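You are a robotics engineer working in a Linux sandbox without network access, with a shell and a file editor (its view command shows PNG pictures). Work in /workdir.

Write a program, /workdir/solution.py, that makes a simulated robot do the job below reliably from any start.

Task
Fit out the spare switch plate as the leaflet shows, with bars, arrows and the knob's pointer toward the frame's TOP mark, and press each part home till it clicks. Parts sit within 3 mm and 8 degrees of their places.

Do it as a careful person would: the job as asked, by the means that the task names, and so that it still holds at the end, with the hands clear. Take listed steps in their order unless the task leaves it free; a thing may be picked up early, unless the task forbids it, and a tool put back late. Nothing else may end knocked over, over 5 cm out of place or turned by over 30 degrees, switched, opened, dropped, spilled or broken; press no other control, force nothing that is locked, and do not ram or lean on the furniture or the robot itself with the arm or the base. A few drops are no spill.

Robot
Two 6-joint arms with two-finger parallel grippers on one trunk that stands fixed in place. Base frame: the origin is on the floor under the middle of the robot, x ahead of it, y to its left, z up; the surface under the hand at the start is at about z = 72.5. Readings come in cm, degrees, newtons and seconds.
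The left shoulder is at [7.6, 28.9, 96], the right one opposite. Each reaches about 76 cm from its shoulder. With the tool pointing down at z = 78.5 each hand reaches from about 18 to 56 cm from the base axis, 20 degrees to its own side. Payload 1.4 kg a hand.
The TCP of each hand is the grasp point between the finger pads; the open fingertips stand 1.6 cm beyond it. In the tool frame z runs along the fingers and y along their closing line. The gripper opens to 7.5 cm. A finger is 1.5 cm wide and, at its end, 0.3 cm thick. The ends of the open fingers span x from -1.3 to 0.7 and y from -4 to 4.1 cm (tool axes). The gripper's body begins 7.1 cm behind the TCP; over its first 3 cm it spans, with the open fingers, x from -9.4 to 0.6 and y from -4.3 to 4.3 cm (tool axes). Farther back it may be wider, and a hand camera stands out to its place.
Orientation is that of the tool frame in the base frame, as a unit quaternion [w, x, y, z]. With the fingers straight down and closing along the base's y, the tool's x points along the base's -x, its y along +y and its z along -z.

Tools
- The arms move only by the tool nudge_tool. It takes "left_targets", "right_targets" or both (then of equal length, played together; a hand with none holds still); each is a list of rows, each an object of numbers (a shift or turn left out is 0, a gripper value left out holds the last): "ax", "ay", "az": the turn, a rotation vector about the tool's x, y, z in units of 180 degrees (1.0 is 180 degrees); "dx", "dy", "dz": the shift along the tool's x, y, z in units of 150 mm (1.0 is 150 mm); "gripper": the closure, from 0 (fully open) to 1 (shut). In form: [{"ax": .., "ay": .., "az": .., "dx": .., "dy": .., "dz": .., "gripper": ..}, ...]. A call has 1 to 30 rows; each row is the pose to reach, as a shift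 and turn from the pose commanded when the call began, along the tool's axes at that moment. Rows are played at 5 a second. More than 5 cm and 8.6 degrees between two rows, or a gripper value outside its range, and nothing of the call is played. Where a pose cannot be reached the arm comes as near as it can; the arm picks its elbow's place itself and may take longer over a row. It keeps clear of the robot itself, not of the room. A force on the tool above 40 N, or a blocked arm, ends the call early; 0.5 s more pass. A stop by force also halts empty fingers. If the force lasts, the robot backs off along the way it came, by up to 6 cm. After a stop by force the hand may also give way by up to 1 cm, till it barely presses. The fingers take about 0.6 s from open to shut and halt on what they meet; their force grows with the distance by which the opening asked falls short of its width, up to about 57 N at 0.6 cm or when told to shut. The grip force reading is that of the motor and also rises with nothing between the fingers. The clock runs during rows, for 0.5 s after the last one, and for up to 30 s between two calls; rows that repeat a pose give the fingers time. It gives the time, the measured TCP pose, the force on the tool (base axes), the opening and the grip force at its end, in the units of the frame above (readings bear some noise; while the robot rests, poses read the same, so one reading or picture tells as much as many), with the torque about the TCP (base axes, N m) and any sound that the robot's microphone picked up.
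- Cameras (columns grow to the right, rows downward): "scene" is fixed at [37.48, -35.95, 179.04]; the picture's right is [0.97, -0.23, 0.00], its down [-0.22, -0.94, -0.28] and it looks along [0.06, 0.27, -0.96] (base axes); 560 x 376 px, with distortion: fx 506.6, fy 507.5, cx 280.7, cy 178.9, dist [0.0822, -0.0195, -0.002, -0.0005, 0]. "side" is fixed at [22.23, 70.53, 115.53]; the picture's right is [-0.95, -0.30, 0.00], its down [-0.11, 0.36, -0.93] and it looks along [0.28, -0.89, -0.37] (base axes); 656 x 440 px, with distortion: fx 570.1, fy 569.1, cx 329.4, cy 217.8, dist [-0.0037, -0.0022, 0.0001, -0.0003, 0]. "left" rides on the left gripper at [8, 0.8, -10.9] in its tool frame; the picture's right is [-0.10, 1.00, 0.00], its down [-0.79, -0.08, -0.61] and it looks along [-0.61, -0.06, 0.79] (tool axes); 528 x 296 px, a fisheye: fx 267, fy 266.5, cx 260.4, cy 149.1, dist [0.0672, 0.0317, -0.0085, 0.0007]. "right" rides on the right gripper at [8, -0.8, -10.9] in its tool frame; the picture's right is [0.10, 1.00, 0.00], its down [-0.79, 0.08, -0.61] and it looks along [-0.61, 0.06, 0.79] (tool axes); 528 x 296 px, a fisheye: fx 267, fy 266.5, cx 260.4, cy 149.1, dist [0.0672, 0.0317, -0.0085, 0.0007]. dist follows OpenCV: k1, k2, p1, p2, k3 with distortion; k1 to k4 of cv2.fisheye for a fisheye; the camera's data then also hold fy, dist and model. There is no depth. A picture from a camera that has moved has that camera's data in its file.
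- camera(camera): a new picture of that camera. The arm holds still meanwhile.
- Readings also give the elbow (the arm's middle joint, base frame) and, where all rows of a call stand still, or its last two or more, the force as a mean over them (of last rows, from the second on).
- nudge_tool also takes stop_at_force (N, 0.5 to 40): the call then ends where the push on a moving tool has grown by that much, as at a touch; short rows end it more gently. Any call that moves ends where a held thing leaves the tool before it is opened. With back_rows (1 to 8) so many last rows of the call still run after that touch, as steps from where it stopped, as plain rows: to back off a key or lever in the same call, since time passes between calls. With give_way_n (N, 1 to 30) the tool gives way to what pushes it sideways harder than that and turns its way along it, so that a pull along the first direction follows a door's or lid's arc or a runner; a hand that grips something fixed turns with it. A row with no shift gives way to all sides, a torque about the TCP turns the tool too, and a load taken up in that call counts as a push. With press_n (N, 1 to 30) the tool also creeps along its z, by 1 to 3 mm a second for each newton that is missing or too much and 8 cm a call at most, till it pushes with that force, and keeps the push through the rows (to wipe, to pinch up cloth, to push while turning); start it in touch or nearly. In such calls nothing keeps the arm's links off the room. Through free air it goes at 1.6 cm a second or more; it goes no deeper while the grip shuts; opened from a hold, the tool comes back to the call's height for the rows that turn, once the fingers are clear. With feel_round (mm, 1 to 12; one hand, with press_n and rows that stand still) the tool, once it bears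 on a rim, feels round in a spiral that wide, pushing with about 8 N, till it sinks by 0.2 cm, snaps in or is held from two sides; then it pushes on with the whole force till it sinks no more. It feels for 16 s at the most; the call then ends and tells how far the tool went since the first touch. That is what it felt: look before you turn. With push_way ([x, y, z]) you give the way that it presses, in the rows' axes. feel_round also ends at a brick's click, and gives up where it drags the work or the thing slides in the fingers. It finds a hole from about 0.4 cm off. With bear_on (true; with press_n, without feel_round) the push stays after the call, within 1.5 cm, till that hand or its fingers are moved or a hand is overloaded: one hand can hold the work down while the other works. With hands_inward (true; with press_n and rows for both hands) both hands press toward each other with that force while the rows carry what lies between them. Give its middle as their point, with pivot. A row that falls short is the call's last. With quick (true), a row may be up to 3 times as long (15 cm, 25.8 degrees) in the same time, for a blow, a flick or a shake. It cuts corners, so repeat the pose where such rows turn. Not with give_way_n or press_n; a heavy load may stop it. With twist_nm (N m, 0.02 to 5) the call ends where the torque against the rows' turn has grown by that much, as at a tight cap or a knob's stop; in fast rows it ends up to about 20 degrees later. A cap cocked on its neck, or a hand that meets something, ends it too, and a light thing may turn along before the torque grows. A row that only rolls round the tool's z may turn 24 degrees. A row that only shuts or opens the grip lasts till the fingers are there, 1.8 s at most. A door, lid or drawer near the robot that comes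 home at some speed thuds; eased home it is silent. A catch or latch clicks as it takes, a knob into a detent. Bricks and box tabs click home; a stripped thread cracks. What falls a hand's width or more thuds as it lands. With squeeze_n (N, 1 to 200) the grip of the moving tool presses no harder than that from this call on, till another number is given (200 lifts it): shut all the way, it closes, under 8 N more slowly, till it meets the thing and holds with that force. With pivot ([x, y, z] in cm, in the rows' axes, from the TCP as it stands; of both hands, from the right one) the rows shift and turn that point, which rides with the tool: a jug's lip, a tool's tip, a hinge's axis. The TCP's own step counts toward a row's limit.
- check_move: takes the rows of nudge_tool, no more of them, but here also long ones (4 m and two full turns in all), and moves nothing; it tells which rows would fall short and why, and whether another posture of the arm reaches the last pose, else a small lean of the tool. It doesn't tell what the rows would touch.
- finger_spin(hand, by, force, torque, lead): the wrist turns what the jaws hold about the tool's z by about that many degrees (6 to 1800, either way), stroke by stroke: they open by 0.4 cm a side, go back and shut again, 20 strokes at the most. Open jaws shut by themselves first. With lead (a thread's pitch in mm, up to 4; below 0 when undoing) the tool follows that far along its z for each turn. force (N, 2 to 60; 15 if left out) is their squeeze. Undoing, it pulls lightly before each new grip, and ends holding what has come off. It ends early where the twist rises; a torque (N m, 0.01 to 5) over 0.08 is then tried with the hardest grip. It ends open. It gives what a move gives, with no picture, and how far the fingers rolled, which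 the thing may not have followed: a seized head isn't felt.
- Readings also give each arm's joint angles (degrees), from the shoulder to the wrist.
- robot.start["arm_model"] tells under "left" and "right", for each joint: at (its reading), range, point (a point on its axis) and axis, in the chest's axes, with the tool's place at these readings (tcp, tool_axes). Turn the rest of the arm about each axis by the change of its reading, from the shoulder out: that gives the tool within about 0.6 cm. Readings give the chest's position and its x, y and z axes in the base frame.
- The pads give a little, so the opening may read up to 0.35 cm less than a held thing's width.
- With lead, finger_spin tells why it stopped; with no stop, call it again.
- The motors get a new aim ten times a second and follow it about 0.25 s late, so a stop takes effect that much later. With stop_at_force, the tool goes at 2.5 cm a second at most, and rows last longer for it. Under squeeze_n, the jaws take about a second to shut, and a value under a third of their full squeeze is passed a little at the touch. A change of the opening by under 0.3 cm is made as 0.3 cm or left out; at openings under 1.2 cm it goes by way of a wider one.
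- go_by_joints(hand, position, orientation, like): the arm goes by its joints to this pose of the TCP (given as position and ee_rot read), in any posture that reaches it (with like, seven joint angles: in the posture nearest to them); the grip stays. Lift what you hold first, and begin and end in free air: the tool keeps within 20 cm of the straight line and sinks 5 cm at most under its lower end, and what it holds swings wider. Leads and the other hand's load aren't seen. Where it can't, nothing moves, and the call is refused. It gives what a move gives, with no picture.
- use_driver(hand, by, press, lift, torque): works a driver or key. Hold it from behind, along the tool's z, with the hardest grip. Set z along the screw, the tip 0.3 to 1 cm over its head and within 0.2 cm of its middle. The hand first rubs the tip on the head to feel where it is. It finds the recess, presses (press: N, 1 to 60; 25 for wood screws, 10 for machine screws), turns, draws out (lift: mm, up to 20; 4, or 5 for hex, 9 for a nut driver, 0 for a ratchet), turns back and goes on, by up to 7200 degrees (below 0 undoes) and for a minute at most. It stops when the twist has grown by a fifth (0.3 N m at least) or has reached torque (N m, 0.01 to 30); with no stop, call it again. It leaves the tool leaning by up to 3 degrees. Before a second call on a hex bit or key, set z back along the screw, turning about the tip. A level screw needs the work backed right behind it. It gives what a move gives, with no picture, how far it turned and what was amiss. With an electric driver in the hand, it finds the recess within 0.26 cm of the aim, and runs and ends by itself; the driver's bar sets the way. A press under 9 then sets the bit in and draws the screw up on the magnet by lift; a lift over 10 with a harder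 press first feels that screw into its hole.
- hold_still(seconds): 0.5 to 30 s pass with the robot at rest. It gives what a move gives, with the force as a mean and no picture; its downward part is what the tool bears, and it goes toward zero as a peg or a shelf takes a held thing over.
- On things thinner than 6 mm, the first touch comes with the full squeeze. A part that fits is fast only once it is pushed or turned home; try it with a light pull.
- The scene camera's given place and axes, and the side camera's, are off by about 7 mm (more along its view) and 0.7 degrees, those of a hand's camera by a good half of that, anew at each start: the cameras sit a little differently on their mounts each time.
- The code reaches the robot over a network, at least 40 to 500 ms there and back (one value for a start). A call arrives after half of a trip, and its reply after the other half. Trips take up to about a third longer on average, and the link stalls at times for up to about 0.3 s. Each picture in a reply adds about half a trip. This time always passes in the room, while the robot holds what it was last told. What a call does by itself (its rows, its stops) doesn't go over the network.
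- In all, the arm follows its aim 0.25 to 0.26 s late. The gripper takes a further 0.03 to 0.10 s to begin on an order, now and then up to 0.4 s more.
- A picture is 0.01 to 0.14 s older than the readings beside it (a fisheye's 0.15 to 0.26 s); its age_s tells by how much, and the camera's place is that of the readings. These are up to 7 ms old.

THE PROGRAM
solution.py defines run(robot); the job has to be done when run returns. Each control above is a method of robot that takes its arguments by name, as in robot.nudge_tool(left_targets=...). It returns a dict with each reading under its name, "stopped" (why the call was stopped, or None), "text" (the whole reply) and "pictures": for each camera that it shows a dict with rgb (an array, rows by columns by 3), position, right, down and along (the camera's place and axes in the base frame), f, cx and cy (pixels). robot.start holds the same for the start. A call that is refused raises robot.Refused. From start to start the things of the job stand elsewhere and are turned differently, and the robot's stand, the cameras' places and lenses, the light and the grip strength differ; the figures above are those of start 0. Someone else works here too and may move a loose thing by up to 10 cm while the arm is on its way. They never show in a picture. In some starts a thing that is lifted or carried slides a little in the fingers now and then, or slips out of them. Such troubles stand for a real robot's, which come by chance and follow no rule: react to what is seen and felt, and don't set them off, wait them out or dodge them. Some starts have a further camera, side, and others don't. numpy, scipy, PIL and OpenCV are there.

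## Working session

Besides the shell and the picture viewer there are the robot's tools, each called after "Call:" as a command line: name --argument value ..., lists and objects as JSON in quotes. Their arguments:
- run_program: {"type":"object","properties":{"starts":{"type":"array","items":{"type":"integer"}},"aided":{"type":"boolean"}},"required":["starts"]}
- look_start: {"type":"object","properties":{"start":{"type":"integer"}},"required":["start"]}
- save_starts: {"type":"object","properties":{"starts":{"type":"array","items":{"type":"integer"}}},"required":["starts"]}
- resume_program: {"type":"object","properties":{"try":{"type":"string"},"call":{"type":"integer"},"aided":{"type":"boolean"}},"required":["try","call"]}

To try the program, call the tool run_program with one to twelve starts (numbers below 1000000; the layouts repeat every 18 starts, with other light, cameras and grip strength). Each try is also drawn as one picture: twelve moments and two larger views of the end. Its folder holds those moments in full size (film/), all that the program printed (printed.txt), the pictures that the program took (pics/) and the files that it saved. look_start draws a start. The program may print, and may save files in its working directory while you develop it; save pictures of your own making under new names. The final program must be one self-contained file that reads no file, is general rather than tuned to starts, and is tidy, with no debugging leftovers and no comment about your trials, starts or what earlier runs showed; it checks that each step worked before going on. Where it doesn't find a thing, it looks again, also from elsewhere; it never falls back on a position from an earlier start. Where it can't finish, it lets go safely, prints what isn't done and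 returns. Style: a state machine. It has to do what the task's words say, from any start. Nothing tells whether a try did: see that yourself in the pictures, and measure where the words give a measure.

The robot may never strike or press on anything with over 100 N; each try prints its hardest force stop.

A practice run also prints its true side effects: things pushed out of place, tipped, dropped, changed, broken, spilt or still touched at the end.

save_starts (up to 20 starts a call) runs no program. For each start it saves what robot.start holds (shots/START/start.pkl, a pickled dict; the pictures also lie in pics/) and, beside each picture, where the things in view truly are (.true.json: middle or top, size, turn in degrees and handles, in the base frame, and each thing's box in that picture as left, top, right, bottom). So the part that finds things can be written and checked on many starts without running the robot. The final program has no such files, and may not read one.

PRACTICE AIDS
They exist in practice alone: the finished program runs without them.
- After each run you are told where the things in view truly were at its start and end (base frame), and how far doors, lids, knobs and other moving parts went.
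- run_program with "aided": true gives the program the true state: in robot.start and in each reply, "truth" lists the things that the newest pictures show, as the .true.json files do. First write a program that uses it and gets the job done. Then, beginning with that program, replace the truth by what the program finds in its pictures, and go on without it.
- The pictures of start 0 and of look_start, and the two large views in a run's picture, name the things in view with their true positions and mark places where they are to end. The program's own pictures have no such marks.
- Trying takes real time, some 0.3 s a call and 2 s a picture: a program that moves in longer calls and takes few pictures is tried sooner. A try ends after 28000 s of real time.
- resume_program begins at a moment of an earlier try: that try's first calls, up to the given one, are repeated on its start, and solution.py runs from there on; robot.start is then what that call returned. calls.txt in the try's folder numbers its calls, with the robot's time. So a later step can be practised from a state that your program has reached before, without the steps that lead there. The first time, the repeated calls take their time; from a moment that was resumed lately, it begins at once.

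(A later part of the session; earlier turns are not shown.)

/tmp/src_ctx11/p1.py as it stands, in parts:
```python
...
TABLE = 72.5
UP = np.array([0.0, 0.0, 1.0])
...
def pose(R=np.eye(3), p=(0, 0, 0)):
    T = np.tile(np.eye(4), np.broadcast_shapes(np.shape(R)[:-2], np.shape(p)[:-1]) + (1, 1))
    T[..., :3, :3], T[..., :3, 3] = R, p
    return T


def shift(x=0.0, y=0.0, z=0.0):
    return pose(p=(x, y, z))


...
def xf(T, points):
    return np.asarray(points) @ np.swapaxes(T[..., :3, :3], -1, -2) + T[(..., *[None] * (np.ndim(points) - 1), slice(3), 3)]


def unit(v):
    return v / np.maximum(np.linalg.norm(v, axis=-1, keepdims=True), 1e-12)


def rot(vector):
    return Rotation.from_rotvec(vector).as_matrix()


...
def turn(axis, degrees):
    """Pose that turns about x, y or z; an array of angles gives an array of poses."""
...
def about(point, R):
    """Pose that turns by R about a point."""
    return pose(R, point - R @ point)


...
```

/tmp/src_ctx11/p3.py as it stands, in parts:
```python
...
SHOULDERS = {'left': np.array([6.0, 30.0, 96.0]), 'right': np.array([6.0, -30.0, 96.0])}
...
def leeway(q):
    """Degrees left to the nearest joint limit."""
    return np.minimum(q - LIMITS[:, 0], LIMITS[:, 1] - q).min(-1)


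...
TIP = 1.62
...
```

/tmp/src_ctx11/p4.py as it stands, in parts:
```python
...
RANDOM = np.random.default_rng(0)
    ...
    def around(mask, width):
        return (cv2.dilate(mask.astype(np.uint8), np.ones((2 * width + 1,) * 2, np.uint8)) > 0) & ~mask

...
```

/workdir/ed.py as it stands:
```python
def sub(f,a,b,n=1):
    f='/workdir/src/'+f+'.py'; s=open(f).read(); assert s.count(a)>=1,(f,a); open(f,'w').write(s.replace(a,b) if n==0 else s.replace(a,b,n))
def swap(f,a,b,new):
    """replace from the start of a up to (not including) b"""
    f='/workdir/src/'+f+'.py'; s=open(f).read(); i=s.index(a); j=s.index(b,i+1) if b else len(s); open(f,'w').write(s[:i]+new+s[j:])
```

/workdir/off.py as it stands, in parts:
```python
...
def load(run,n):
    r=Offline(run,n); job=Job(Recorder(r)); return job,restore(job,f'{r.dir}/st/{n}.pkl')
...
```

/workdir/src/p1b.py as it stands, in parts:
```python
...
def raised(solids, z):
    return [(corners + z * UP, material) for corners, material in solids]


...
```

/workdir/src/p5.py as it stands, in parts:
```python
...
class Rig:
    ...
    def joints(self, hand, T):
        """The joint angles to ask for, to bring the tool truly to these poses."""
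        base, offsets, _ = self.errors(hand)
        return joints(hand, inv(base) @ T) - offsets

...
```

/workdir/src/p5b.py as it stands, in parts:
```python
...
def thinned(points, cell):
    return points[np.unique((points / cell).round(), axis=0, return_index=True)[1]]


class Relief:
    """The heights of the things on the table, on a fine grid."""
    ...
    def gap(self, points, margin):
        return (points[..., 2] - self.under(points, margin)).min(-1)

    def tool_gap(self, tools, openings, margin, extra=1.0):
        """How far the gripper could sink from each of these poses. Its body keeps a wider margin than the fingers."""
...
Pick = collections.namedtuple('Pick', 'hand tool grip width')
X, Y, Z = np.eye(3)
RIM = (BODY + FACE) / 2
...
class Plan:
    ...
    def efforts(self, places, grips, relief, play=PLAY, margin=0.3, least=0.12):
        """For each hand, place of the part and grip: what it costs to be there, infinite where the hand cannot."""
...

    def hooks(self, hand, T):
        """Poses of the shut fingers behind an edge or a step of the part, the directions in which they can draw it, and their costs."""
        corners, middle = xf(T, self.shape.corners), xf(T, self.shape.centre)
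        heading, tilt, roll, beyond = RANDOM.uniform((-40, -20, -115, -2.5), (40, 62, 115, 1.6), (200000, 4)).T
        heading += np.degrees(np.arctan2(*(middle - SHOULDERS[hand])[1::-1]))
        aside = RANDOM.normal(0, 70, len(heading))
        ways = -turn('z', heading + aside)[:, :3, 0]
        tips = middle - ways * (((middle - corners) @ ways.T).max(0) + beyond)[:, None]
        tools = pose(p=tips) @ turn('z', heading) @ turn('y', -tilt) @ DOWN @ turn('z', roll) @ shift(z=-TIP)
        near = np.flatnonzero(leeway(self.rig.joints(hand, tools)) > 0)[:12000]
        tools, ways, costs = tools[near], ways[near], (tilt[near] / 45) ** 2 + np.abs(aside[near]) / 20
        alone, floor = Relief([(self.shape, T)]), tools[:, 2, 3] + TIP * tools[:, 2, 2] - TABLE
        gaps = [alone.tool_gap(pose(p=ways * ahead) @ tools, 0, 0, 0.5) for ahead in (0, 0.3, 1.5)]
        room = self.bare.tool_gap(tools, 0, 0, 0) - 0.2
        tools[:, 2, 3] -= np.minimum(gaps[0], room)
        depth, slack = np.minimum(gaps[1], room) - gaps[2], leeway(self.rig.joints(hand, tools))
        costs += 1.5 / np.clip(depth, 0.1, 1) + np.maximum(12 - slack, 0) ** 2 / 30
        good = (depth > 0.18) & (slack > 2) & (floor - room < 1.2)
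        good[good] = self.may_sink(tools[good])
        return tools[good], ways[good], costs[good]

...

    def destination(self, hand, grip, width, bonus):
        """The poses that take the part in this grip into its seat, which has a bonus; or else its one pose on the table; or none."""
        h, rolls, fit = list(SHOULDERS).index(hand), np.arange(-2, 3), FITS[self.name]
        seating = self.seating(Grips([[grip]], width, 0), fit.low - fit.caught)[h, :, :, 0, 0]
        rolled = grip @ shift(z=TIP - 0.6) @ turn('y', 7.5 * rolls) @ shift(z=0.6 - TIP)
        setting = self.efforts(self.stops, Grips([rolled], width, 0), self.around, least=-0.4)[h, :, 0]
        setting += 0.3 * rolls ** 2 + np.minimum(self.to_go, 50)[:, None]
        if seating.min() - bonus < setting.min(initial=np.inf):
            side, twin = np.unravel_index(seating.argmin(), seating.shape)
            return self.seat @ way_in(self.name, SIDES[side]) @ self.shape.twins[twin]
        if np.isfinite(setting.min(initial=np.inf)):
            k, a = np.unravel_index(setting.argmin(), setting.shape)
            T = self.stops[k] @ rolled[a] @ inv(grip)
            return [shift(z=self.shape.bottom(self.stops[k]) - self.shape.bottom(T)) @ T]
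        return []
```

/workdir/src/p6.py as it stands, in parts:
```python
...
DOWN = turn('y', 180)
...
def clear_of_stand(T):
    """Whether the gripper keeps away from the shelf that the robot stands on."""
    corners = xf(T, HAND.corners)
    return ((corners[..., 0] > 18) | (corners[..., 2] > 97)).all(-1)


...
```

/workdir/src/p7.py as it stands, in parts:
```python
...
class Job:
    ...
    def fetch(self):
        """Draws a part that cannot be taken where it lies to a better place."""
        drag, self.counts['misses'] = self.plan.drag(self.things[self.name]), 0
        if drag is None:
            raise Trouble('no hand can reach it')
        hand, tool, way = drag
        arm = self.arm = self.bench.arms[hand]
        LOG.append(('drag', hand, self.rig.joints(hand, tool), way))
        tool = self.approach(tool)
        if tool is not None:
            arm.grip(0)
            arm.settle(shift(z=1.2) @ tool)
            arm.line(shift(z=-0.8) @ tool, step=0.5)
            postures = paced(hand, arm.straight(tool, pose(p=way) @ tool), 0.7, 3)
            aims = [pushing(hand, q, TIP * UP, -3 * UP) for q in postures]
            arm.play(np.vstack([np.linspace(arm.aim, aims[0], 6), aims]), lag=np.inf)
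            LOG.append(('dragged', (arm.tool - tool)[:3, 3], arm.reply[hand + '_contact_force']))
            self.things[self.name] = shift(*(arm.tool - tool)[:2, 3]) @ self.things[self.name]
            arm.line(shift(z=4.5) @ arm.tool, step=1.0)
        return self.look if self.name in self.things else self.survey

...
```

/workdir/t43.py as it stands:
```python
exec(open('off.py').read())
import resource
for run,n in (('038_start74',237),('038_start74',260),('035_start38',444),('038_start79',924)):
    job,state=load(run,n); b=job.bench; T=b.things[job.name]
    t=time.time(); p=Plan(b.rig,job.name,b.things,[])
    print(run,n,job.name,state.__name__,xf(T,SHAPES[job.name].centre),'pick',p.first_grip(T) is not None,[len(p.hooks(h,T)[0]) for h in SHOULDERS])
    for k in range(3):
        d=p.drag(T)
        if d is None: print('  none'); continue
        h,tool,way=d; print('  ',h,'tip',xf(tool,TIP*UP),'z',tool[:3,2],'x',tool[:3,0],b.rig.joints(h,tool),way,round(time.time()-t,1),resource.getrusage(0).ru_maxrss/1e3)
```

View /workdir/runs/038_start74/film.png

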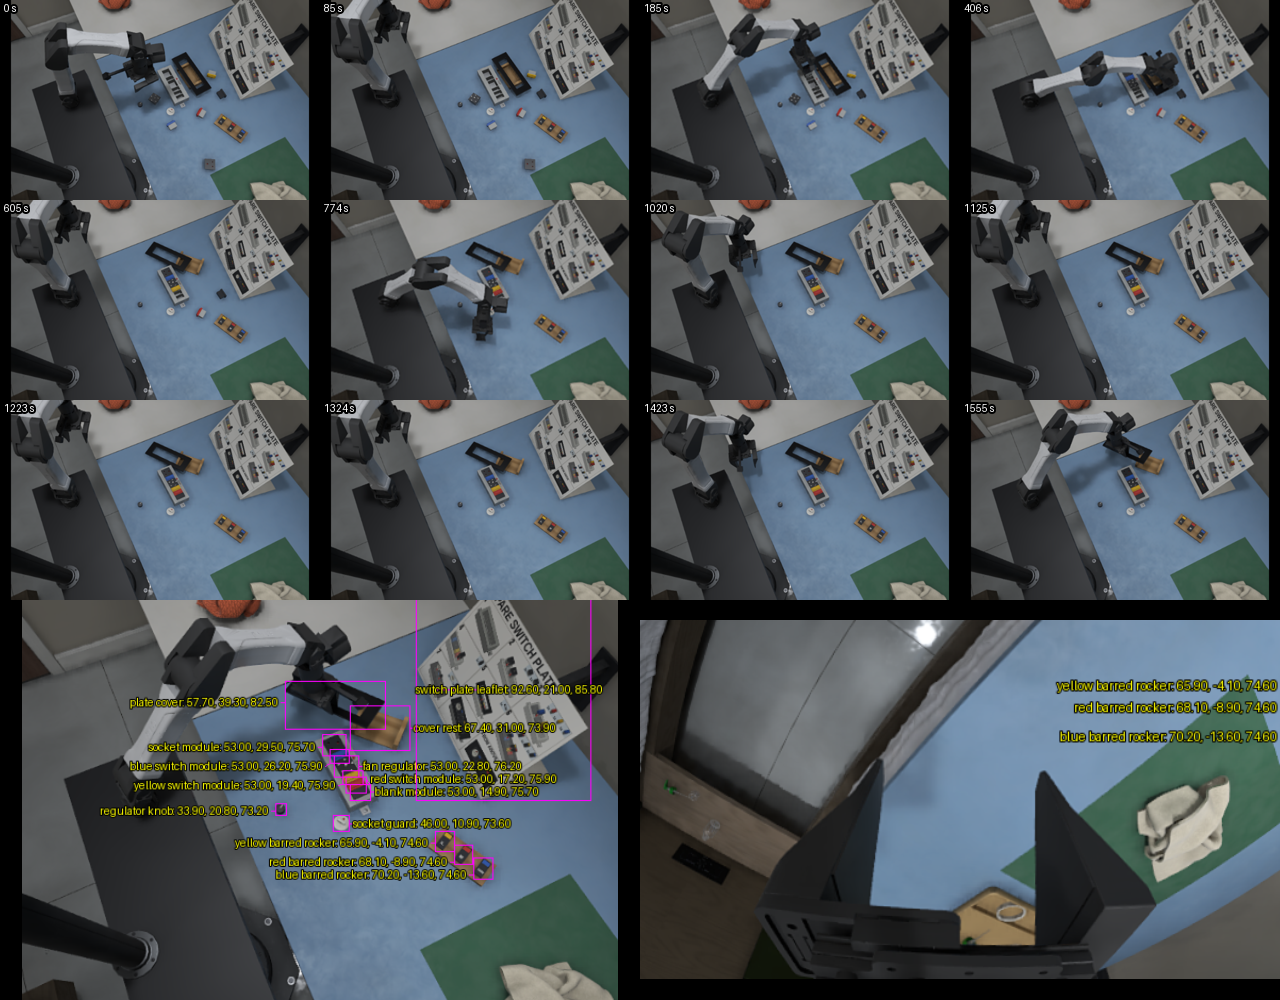

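```bash
cd /workdir; ls shots/2 shots/2/pics; python3 - <<'E'
import json,glob
for f in sorted(glob.glob('/workdir/shots/2/pics/*scene*.true.json')):
    d=json.load(open(f))
    for t in (d if isinstance(d,list) else d.get('things',d)): print(t)
E
grep -n "drag\|fetch" runs/038_start74/log.txt runs/035_start38/log.txt runs/038_start56/log.txt runs/029_start20/*.txt | head -30
```

```text
shots/2:
pics
start.pkl

shots/2/pics:
000_left.json
000_left.png
000_left.true.json
000_right.json
000_right.png
000_right.true.json
000_scene.json
000_scene.png
000_scene.true.json
000_side.json
000_side.png
000_side.true.json
{'name': 'socket module', 'centre': [50.1, -19.2, 74.1], 'size': [4.4, 4.5, 3.2], 'yaw': 60.0, 'tilt': 0, 'foot_top_z': [72.5, 75.7], 'box': [365, 89, 393, 116]}
{'name': 'fan regulator', 'centre': [41.4, 19.8, 74.5], 'size': [4.4, 4.5, 4.1], 'yaw': 29.0, 'tilt': 0, 'foot_top_z': [72.5, 76.6], 'box': [289, 247, 314, 273]}
{'name': 'blank module', 'centre': [73.0, 8.1, 73.5], 'size': [2.2, 4.5, 3.2], 'yaw': -178.0, 'tilt': 86, 'foot_top_z': [72.3, 74.7], 'box': [211, 118, 233, 143]}
{'name': 'blue switch module', 'centre': [43.3, 4.2, 73.5], 'size': [2.2, 4.5, 3.6], 'yaw': -85.0, 'tilt': 86, 'foot_top_z': [72.3, 74.8], 'box': [326, 187, 350, 211]}
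{'name': 'blue barred rocker', 'centre': [70.2, -13.6, 74.6], 'size': [2.1, 4.4, 0.8], 'yaw': -65.0, 'tilt': 0, 'foot_top_z': [74.2, 75.0], 'box': [282, 63, 303, 76]}
{'name': 'yellow switch module', 'centre': [74.5, 20.0, 73.5], 'size': [2.2, 4.5, 3.6], 'yaw': 49.0, 'tilt': 86, 'foot_top_z': [72.3, 74.8], 'box': [172, 155, 192, 177]}
{'name': 'yellow barred rocker', 'centre': [65.9, -4.1, 74.6], 'size': [2.1, 4.4, 0.8], 'yaw': -65.0, 'tilt': 0, 'foot_top_z': [74.2, 75.0], 'box': [272, 102, 292, 116]}
{'name': 'red switch module', 'centre': [58.9, 3.6, 73.5], 'size': [2.2, 4.5, 3.6], 'yaw': -57.0, 'tilt': 86, 'foot_top_z': [72.3, 74.8], 'box': [274, 145, 295, 164]}
{'name': 'red barred rocker', 'centre': [68.1, -8.9, 74.6], 'size': [2.1, 4.4, 0.8], 'yaw': -65.0, 'tilt': 0, 'foot_top_z': [74.2, 75.0], 'box': [277, 82, 298, 96]}
{'name': 'regulator knob', 'centre': [33.9, 20.8, 73.2], 'size': [2.4, 2.4, 1.5], 'yaw': -62.0, 'tilt': 0, 'foot_top_z': [72.5, 74.0], 'box': [321, 282, 333, 295]}
{'name': 'socket guard', 'centre': [46.0, 10.9, 73.6], 'size': [4.0, 4.0, 2.1], 'yaw': -60.0, 'tilt': 0, 'foot_top_z': [72.5, 74.6], 'box': [301, 206, 320, 225]}
{'name': 'plate cover', 'centre': [64.3, 24.4, 75.7], 'size': [24.5, 8.9, 0.8], 'yaw': -86.0, 'tilt': 0, 'foot_top_z': [75.3, 76.0], 'box': [148, 151, 254, 268]}
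{'name': 'cover rest', 'centre': [64.3, 24.4, 73.9], 'size': [13.2, 9.2, 2.8], 'yaw': -86.0, 'tilt': 0, 'foot_top_z': [72.5, 75.3], 'box': [174, 178, 240, 248]}
runs/038_start74/log.txt:181:[237 t=388 cpu=39] yellow switch fetch
runs/038_start74/log.txt:182:    drag left [-10.45  84.24  31.6   20.76 -16.8   88.5 ] [-4.17 23.64  0.  ]
runs/038_start74/log.txt:188:    dragged [-4.75 22.77 -1.24] [-0.7, -2.2, 2.5]
runs/038_start74/log.txt:200:[260 t=442 cpu=44] yellow switch fetch
runs/038_start74/log.txt:201:    drag left [ -8.47  82.28  35.74  12.01  24.06 -58.01] [-14.72  -8.5    0.  ]
runs/038_start74/log.txt:207:    dragged [-14.54  -8.2   -0.18] [3.5, -0.2, 2.2]
runs/035_start38/log.txt:182:[242 t=488 cpu=34] yellow switch fetch
runs/035_start38/log.txt:183:    drag left [ -5.34  78.82  39.94  20.81   2.58 -92.1 ] [-4.17 23.64  0.  ]
runs/035_start38/log.txt:191:    dragged [-4.29 23.13 -0.18] [3.6, 0.3, -0.3]
runs/035_start38/log.txt:337:[450 t=925 cpu=56] blank fetch
runs/035_start38/log.txt:338:    drag left [-24.06  84.65  35.79   9.96   9.75  82.77] [-23.64  -4.17   0.  ]
runs/035_start38/log.txt:345:    dragged [-24.33  -3.82  -1.59] [1.7, -0.9, -2.0]
runs/035_start38/log.txt:356:[475 t=995 cpu=61] blank fetch
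runs/035_start38/log.txt:366:[481 t=1007 cpu=64] blank fetch
runs/035_start38/log.txt:377:[491 t=1035 cpu=67] blank fetch
runs/035_start38/log.txt:387:[497 t=1047 cpu=71] blank fetch
runs/035_start38/log.txt:397:[504 t=1061 cpu=73] blank fetch
runs/035_start38/log.txt:398:    drag left [-18.72  84.35  32.61  18.3   -8.96 100.01] [-22.55  -8.21   0.  ]
runs/035_start38/log.txt:405:    dragged [-23.63  -7.29  -1.87] [2.9, -1.3, -1.6]
runs/029_start20/log.txt:188:[164 t=318 cpu=39] yellow switch fetch
runs/029_start20/log.txt:189:    drag left [ -5.39  78.12  41.68  19.64   2.64 -91.83] [-4.17 23.64  0.  ]
runs/029_start20/log.txt:195:    dragged [-4.19 22.93  0.04] [-5.3, -2.3, 2.9]
runs/029_start20/log.txt:201:[175 t=351 cpu=41] yellow switch fetch
runs/029_start20/log.txt:202:    drag left [  12.55   74.83   42.72   32.85    7.98 -102.78] [-16.91   6.16   0.  ]
runs/029_start20/log.txt:208:    dragged [-16.73   5.85  -0.13] [2.0, 1.0, 1.3]grep: runs/038_start56/log.txt: No such file or directory
```

```bash
cd /workdir; cp -r src /tmp/src_ctx12; cat ed.py; python3 - <<'E'
from ed import *
swap('p5b','    def hooks(self, hand, T):','    def destination(self','''    def hooks(self, hand, T, force):
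        """Poses of the shut fingers behind an edge or a step of the part, the directions in which they can draw it, and their costs.

        Fingers that bear down with some force hold even behind a low step; those that are only held at a height need a high one.
        """
        corners, middle = xf(T, self.shape.corners), xf(T, self.shape.centre)
        heading, tilt, roll, beyond = RANDOM.uniform((-40, -20, -115, -2.5), (40, 62, 115, 1.6), (200000, 4)).T
        heading += np.degrees(np.arctan2(*(middle - SHOULDERS[hand])[1::-1]))
        aside = RANDOM.normal(0, 70, len(heading))
        ways = -turn('z', heading + aside)[:, :3, 0]
        tips = middle - ways * (((middle - corners) @ ways.T).max(0) + beyond)[:, None]
        tools = pose(p=tips) @ turn('z', heading) @ turn('y', -tilt) @ DOWN @ turn('z', roll) @ shift(z=-TIP)
        near = np.flatnonzero(leeway(self.rig.joints(hand, tools)) > 0)[:12000]
        tools, ways, costs = tools[near], ways[near], (tilt[near] / 45) ** 2 + np.abs(aside[near]) / 20 + 2 * (not force)
        alone, floor = Relief([(self.shape, T)]), tools[:, 2, 3] + TIP * tools[:, 2, 2] - TABLE
        gaps = [alone.tool_gap(pose(p=ways * ahead) @ tools, 0, 0, 0.5) for ahead in (0, 0.3, 1.5)]
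        room = self.raised.tool_gap(tools, 0, 0.3, 0.3) - 0.2
        tools[:, 2, 3] -= np.minimum(gaps[0], room)
        depth, slack = np.minimum(gaps[1], room) - gaps[2], leeway(self.rig.joints(hand, tools))
        costs += 1.5 / np.clip(depth, 0.1, 1) + np.maximum(12 - slack, 0) ** 2 / 30
        good = (slack > 2) & ((depth > 0.18) & (floor - room < 1.2) if force else (depth > 0.55) & (gaps[0] > room))
        good[good] = self.keeps_off(tools[good], force)
        return tools[good], ways[good], costs[good]

    def keeps_off(self, tools, force):
        """Whether the shut gripper keeps off the other things; if it bears down, also when it slips and comes down on the table."""
        fall = np.minimum(self.bare.tool_gap(tools, 0, 0, 0), 1.8) - 0.01 if force else 0
        return self.raised.tool_gap(tools, 0, 0.3, 0.3) > fall

    def drag(self, T):
        """The best Drag, by which shut fingers hook the part and draw it to a better place, or None."""
        outline, middle = xf(T, thinned(self.shape.edge, 0.3)), xf(T, self.shape.centre)
        shifts = np.array([turn('z', angle)[:3, 0] * length for angle in range(0, 360, 10) for length in (3, 5, 8, 12, 17, 24)])
        steps = np.linspace(0, 1, 17)[:, None, None] * shifts
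        free = (self.around.gap(outline + steps[3:, :, None], 0.4) > -0.1).all(0) & (middle[0] + shifts[:, 0] < max(middle[0] + 0.1, 60))
        if not free.any():
            return None
        shifts, steps, best = shifts[free], steps[:, free], (np.inf, None)
        taking = [self.efforts(pose(p=shifts) @ about(middle, rot(angle * UP)) @ T, self.grips, self.around) for angle in (0, 0.5, 1)]
        taking = np.minimum((taking + self.grips.costs + self.onward[:, None]).min((1, 3, 4)), 30).mean(0)
        for (hand, shoulder), force in itertools.product(SHOULDERS.items(), (3, 0)):
            tools, ways, costs = self.hooks(hand, T, force)
            skews = np.degrees(np.arccos(np.clip(ways @ unit(shifts).T, -1, 1)))
            costs = np.where(skews < 25, costs[:, None] + (skews / 15) ** 2, np.inf)
            costs += taking + 0.3 * np.linalg.norm(shifts, axis=1) + 0.15 * np.linalg.norm(middle + shifts - shoulder, axis=1)
            for k in np.argsort(costs.min(0, initial=np.inf)):
                tried = np.array([j for j in np.argsort(costs[:, k])[:200] if costs[j, k] < best[0]], int)
                poses = pose(p=steps[:, k, None]) @ tools[tried]
                safe = self.keeps_off(poses.reshape(-1, 4, 4), force).reshape(poses.shape[:2])
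                for j in tried[(safe & clear_of_stand(poses) & (leeway(self.rig.joints(hand, poses)) > 2)).all(0)][:1]:
                    best = costs[j, k], Drag(hand, tools[j], shifts[k], force)
        return best[1]

''')
sub('p5b',"X, Y, Z = np.eye(3)","Drag = collections.namedtuple('Drag', 'hand tool way force')\nX, Y, Z = np.eye(3)")
sub('p7',"hand, tool, way = drag","hand, tool, way, force = drag")
sub('p7',"self.rig.joints(hand, tool), way))","self.rig.joints(hand, tool), way, force))")
sub('p7',"TIP * UP, -3 * UP) for q in postures","TIP * UP, -force * UP) for q in postures")
E
sed -i 's/p.hooks(h,T)\[0\]) for h in SHOULDERS/p.hooks(h,T,f)[0]) for h in SHOULDERS for f in (3,0)/; s/h,tool,way=d;/h,tool,way,f=d;/; s/way,round/way,f,round/' t43.py; sed -i "s/('035_start38',444)/('035_start38',242),('029_start20',164),('035_start38',444)/" t43.py; python3 t43.py
```

```text
def sub(f,a,b,n=1):
    f='/workdir/src/'+f+'.py'; s=open(f).read(); assert s.count(a)>=1,(f,a); open(f,'w').write(s.replace(a,b) if n==0 else s.replace(a,b,n))
def swap(f,a,b,new):
    """replace from the start of a up to (not including) b"""
    f='/workdir/src/'+f+'.py'; s=open(f).read(); i=s.index(a); j=s.index(b,i+1) if b else len(s); open(f,'w').write(s[:i]+new+s[j:])
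038_start74 237 yellow switch fetch [74.59 19.42 73.53] pick False [1, 96, 0, 0]
   left tip [74.22 15.7  73.97] z [ 0.55 -0.39 -0.74] x [ 0.39  0.9  -0.19] [-10.46  81.4   36.    22.49 -17.45  94.02] [0. 3. 0.] 0 5.2 337.78
   left tip [74.52 15.59 74.22] z [ 0.53 -0.45 -0.72] x [ 0.51  0.85 -0.16] [ -9.25  81.24  36.93  21.69 -21.91 101.85] [0. 3. 0.] 0 7.4 337.824
   left tip [75.08 23.38 73.89] z [ 0.67  0.18 -0.72] x [-0.18 -0.9  -0.39] [ -5.18  81.88  34.35  21.35  13.05 -68.55] [-0.52 -2.95  0.  ] 0 9.6 337.872
038_start74 260 yellow switch fetch [75.99 22.36 73.53] pick False [302, 331, 0, 0]
   left tip [77.73 25.99 74.19] z [ 0.67  0.44 -0.6 ] x [ 0.35 -0.9  -0.27] [ -7.25  87.91  28.22  18.11  31.25 -95.4 ] [-10.93 -13.02   0.  ] 0 5.3 350.704
   left tip [77.4  26.16 74.18] z [ 0.72  0.24 -0.66] x [ 0.01 -0.94 -0.33] [ -3.26  84.09  33.52  14.99  16.09 -76.8 ] [-10.93 -13.02   0.  ] 0 7.6 350.704
   left tip [76.36 22.92 74.82] z [ 0.63  0.38 -0.67] x [ 0.31 -0.92 -0.23] [ -9.19  86.28  26.34  27.06  28.38 -99.71] [-7.71 -9.19  0.  ] 3 9.8 350.704
035_start38 242 yellow switch fetch [74.24 20.66 73.53] pick False [0, 77, 0, 0]
   left tip [74.61 16.94 74.37] z [ 0.61 -0.37 -0.7 ] x [ 0.32  0.92 -0.21] [-10.84  80.3   39.43  16.27 -15.14  89.78] [-4.17 23.64  0.  ] 0 5.1 350.704
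   left tip [74.52 16.87 74.06] z [ 0.58 -0.36 -0.73] x [ 0.4   0.91 -0.13] [-10.93  82.2   35.2   21.18 -15.05  96.71] [0. 3. 0.] 0 7.2 350.704
   left tip [75.   16.8  74.59] z [ 0.6  -0.43 -0.67] x [ 0.26  0.9  -0.35] [ -9.53  82.35  34.91  17.34 -20.07  81.93] [-4.17 23.64  0.  ] 0 9.3 350.704
029_start20 164 yellow switch fetch [74.3  19.97 73.53] pick False [0, 63, 0, 0]
   left tip [75.39 16.15 74.17] z [ 0.63 -0.27 -0.72] x [ 0.22  0.96 -0.17] [-12.68  85.17  29.16  21.75  -8.22  85.86] [-4.17 23.64  0.  ] 0 4.9 352.792
   left tip [74.49 23.8  73.71] z [ 0.59  0.27 -0.76] x [ 0.34 -0.94 -0.07] [  -6.8    79.69   39.54   24.09   18.95 -106.56] [-0. -3.  0.] 0 6.9 352.792
   left tip [75.38 16.22 74.14] z [ 0.63 -0.28 -0.73] x [ 0.31  0.95 -0.09] [-12.6   83.57  33.12  19.77  -8.38  92.97] [-1.03  2.82  0.  ] 0 9.0 352.792
035_start38 444 blank survey [72.53  8.61 73.51] pick True [244, 293, 25, 36]
   left tip [74.68 11.43 74.66] z [ 0.78 -0.08 -0.62] x [-0.5  -0.67 -0.55] [-14.44  84.71  31.4   11.98   6.25 -49.1 ] [-20.78 -12.     0.  ] 0 5.3 352.792
   left tip [75.57  9.06 74.5 ] z [ 0.79  0.13 -0.59] x [-0.02 -0.97 -0.24] [-19.33  88.57  27.78  13.13  21.92 -88.84] [-23.64  -4.17   0.  ] 0 7.6 352.792
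   left tip [75.55  9.39 74.48] z [ 0.78 -0.26 -0.57] x [ 0.2   0.97 -0.16] [-20.6   86.39  35.34   2.62   1.14  79.5 ] [-11.28  -4.1    0.  ] 0 9.9 352.792
038_start79 924 knob fetch [71.24  3.18 73.24] pick False [918, 367, 589, 341]
   right tip [72.79  4.69 73.73] z [ 0.57  0.63 -0.53] x [ 0.74 -0.67  0.  ] [  28.16   92.53   27.68    1.41   15.09 -105.93] [-18.39 -15.43   0.  ] 3 8.5 388.148
   right tip [73.31  3.69 73.61] z [ 0.81  0.17 -0.57] x [-0.1   0.98  0.16] [ 28.14  93.09  26.36   4.09 -14.38 105.02] [-20.78 -12.     0.  ] 3 12.2 388.148
   right tip [72.81  4.48 73.83] z [ 0.56  0.66 -0.5 ] x [ 0.73 -0.68 -0.09] [  27.26   91.42   30.57   -1.92   18.22 -101.34] [-18.39 -15.43   0.  ] 3 16.1 388.148
```

```bash
cd /workdir; python3 - <<'E'
from ed import *
sub('p5b','''        taking = np.minimum((taking + self.grips.costs + self.onward[:, None]).min((1, 3, 4)), 30).mean(0)
''','''        inward = shifts[:, None] - np.arange(0, 15)[:, None] * X
        penned = (self.around.gap(outline + inward[:, :, None], 0.4) < -0.1).any(1)
        taking = np.minimum((taking + self.grips.costs + self.onward[:, None]).min((1, 3, 4)), 30 + 15 * penned).mean(0)
''')
E
python3 t43.py
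```

```text
038_start74 237 yellow switch fetch [74.59 19.42 73.53] pick False [1, 96, 0, 0]
   left tip [75.82 15.81 74.58] z [ 0.72 -0.19 -0.66] x [-0.12  0.91 -0.39] [-13.86  86.35  27.31  17.48  -1.21  60.43] [-4.17 23.64  0.  ] 0 5.2 337.768
   left tip [74.94 15.64 74.36] z [ 0.68 -0.19 -0.71] x [ 0.09  0.98 -0.18] [-14.5   82.41  35.59  16.48  -1.58  77.47] [-4.17 23.64  0.  ] 0 7.4 337.808
   left tip [74.46 15.6  73.99] z [ 0.64 -0.22 -0.74] x [ 0.25  0.97 -0.06] [-14.15  81.04  38.54  17.67  -3.81  89.54] [ 0. 24.  0.] 0 9.7 337.86
038_start74 260 yellow switch fetch [75.99 22.36 73.53] pick False [302, 331, 0, 0]
   left tip [76.76 26.04 73.86] z [ 0.73  0.22 -0.65] x [-0.12 -0.9  -0.42] [ -3.19  82.35  37.19  12.43  14.74 -67.11] [-0.52 -2.95  0.  ] 0 5.0 350.756
   left tip [77.4  26.16 74.18] z [ 0.72  0.24 -0.66] x [ 0.01 -0.94 -0.33] [ -3.26  84.09  33.52  14.99  16.09 -76.8 ] [-10.93 -13.02   0.  ] 0 7.0 350.756
   left tip [76.7  25.81 74.14] z [ 0.74  0.04 -0.67] x [-0.23 -0.92 -0.31] [ -0.15  82.46  36.76  12.46   2.38 -65.7 ] [-0.52 -2.95  0.  ] 0 9.1 350.756
035_start38 242 yellow switch fetch [74.24 20.66 73.53] pick False [0, 77, 0, 0]
   left tip [74.61 16.94 74.37] z [ 0.61 -0.37 -0.7 ] x [ 0.32  0.92 -0.21] [-10.84  80.3   39.43  16.27 -15.14  89.78] [-4.17 23.64  0.  ] 0 4.6 350.756
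   left tip [75.21 16.8  74.53] z [ 0.71 -0.19 -0.67] x [-0.1   0.93 -0.37] [-13.97  85.18  29.54  17.02  -1.64  63.04] [-4.17 23.64  0.  ] 0 6.6 350.756
   left tip [75.   16.8  74.59] z [ 0.6  -0.43 -0.67] x [ 0.26  0.9  -0.35] [ -9.53  82.35  34.91  17.34 -20.07  81.93] [-4.17 23.64  0.  ] 0 8.6 350.756
029_start20 164 yellow switch fetch [74.3  19.97 73.53] pick False [0, 63, 0, 0]
   left tip [75.39 16.15 74.17] z [ 0.63 -0.27 -0.72] x [ 0.22  0.96 -0.17] [-12.68  85.17  29.16  21.75  -8.22  85.86] [-4.17 23.64  0.  ] 0 4.8 350.756
   left tip [75.24 16.15 74.37] z [ 0.69 -0.04 -0.72] x [-0.04 -1.    0.02] [ -8.48  80.89  39.85  14.59   2.88 -92.97] [-4.17 23.64  0.  ] 0 6.9 350.756
   left tip [75.38 16.22 74.14] z [ 0.63 -0.28 -0.73] x [ 0.31  0.95 -0.09] [-12.6   83.57  33.12  19.77  -8.38  92.97] [ 0. 24.  0.] 0 9.0 350.756
035_start38 444 blank survey [72.53  8.61 73.51] pick True [244, 293, 25, 36]
   left tip [74.68 11.43 74.66] z [ 0.78 -0.08 -0.62] x [-0.5  -0.67 -0.55] [-14.44  84.71  31.4   11.98   6.25 -49.1 ] [-20.78 -12.     0.  ] 0 5.2 350.756
   left tip [75.57  9.06 74.5 ] z [ 0.79  0.13 -0.59] x [-0.02 -0.97 -0.24] [-19.33  88.57  27.78  13.13  21.92 -88.84] [-23.64  -4.17   0.  ] 0 7.6 350.756
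   left tip [75.55  9.39 74.48] z [ 0.78 -0.26 -0.57] x [ 0.2   0.97 -0.16] [-20.6   86.39  35.34   2.62   1.14  79.5 ] [-11.28  -4.1    0.  ] 0 10.0 350.756
038_start79 924 knob fetch [71.24  3.18 73.24] pick False [918, 367, 589, 341]
   right tip [72.79  4.69 73.73] z [ 0.57  0.63 -0.53] x [ 0.74 -0.67  0.  ] [  28.16   92.53   27.68    1.41   15.09 -105.93] [-18.39 -15.43   0.  ] 3 8.3 392.328
   right tip [73.31  3.69 73.61] z [ 0.81  0.17 -0.57] x [-0.1   0.98  0.16] [ 28.14  93.09  26.36   4.09 -14.38 105.02] [-20.78 -12.     0.  ] 3 12.1 392.328
   right tip [72.81  4.48 73.83] z [ 0.56  0.66 -0.5 ] x [ 0.73 -0.68 -0.09] [  27.26   91.42   30.57   -1.92   18.22 -101.34] [-18.39 -15.43   0.  ] 3 16.3 392.42
```

```bash
cd /workdir; python3 - <<'E'
from ed import *
sub('p5b',"30 + 15 * penned)","40 + 15 * penned)")
sub('p5b',"+ np.abs(aside[near]) / 20 + 2 * (not force)","+ np.abs(aside[near]) / 20")
sub('p5b',"costs += 1.5 / np.clip(depth, 0.1, 1) +","costs += (1.5 if force else 4) / np.clip(depth, 0.1, 1.2) +")
E
python3 t43.py
```

```text
038_start74 237 yellow switch fetch [74.59 19.42 73.53] pick False [1, 96, 0, 0]
   left tip [75.82 15.81 74.58] z [ 0.72 -0.19 -0.66] x [-0.12  0.91 -0.39] [-13.86  86.35  27.31  17.48  -1.21  60.43] [-4.17 23.64  0.  ] 0 5.1 337.744
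   left tip [74.94 15.64 74.36] z [ 0.68 -0.19 -0.71] x [ 0.09  0.98 -0.18] [-14.5   82.41  35.59  16.48  -1.58  77.47] [-4.17 23.64  0.  ] 0 7.2 337.784
   left tip [74.46 15.6  73.99] z [ 0.64 -0.22 -0.74] x [ 0.25  0.97 -0.06] [-14.15  81.04  38.54  17.67  -3.81  89.54] [ 0. 24.  0.] 0 9.2 337.824
038_start74 260 yellow switch fetch [75.99 22.36 73.53] pick False [302, 331, 0, 0]
   left tip [77.73 25.99 74.19] z [ 0.67  0.44 -0.6 ] x [ 0.35 -0.9  -0.27] [ -7.25  87.91  28.22  18.11  31.25 -95.4 ] [-10.93 -13.02   0.  ] 0 4.9 350.664
   left tip [77.4  26.16 74.18] z [ 0.72  0.24 -0.66] x [ 0.01 -0.94 -0.33] [ -3.26  84.09  33.52  14.99  16.09 -76.8 ] [-10.93 -13.02   0.  ] 0 7.1 350.664
   left tip [76.7  25.81 74.14] z [ 0.74  0.04 -0.67] x [-0.23 -0.92 -0.31] [ -0.15  82.46  36.76  12.46   2.38 -65.7 ] [-0.52 -2.95  0.  ] 0 9.2 350.664
035_start38 242 yellow switch fetch [74.24 20.66 73.53] pick False [0, 77, 0, 0]
   left tip [74.61 16.94 74.37] z [ 0.61 -0.37 -0.7 ] x [ 0.32  0.92 -0.21] [-10.84  80.3   39.43  16.27 -15.14  89.78] [-4.17 23.64  0.  ] 0 4.7 352.224
   left tip [75.21 16.8  74.53] z [ 0.71 -0.19 -0.67] x [-0.1   0.93 -0.37] [-13.97  85.18  29.54  17.02  -1.64  63.04] [-4.17 23.64  0.  ] 0 6.8 352.224
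   left tip [75.   16.8  74.59] z [ 0.6  -0.43 -0.67] x [ 0.26  0.9  -0.35] [ -9.53  82.35  34.91  17.34 -20.07  81.93] [-4.17 23.64  0.  ] 0 8.9 352.224
029_start20 164 yellow switch fetch [74.3  19.97 73.53] pick False [0, 63, 0, 0]
   left tip [75.39 16.15 74.17] z [ 0.63 -0.27 -0.72] x [ 0.22  0.96 -0.17] [-12.68  85.17  29.16  21.75  -8.22  85.86] [-4.17 23.64  0.  ] 0 4.8 352.224
   left tip [75.24 16.15 74.37] z [ 0.69 -0.04 -0.72] x [-0.04 -1.    0.02] [ -8.48  80.89  39.85  14.59   2.88 -92.97] [-4.17 23.64  0.  ] 0 6.8 352.224
   left tip [75.38 16.22 74.14] z [ 0.63 -0.28 -0.73] x [ 0.31  0.95 -0.09] [-12.6   83.57  33.12  19.77  -8.38  92.97] [ 0. 24.  0.] 0 8.8 352.224
035_start38 444 blank survey [72.53  8.61 73.51] pick True [244, 293, 25, 36]
   left tip [74.68 11.43 74.66] z [ 0.78 -0.08 -0.62] x [-0.5  -0.67 -0.55] [-14.44  84.71  31.4   11.98   6.25 -49.1 ] [-20.78 -12.     0.  ] 0 5.0 352.224
   left tip [75.57  9.06 74.5 ] z [ 0.79  0.13 -0.59] x [-0.02 -0.97 -0.24] [-19.33  88.57  27.78  13.13  21.92 -88.84] [-23.64  -4.17   0.  ] 0 7.2 352.224
   left tip [75.55  9.39 74.48] z [ 0.78 -0.26 -0.57] x [ 0.2   0.97 -0.16] [-20.6   86.39  35.34   2.62   1.14  79.5 ] [-11.28  -4.1    0.  ] 0 9.4 352.224
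038_start79 924 knob fetch [71.24  3.18 73.24] pick False [918, 367, 589, 341]
   right tip [72.79  4.69 73.73] z [ 0.57  0.63 -0.53] x [ 0.74 -0.67  0.  ] [  28.16   92.53   27.68    1.41   15.09 -105.93] [-18.39 -15.43   0.  ] 3 8.2 378.12
   right tip [73.31  3.69 73.61] z [ 0.81  0.17 -0.57] x [-0.1   0.98  0.16] [ 28.14  93.09  26.36   4.09 -14.38 105.02] [-20.78 -12.     0.  ] 3 11.8 378.12
   right tip [72.81  4.48 73.83] z [ 0.56  0.66 -0.5 ] x [ 0.73 -0.68 -0.09] [  27.26   91.42   30.57   -1.92   18.22 -101.34] [-18.39 -15.43   0.  ] 3 15.6 378.12
```

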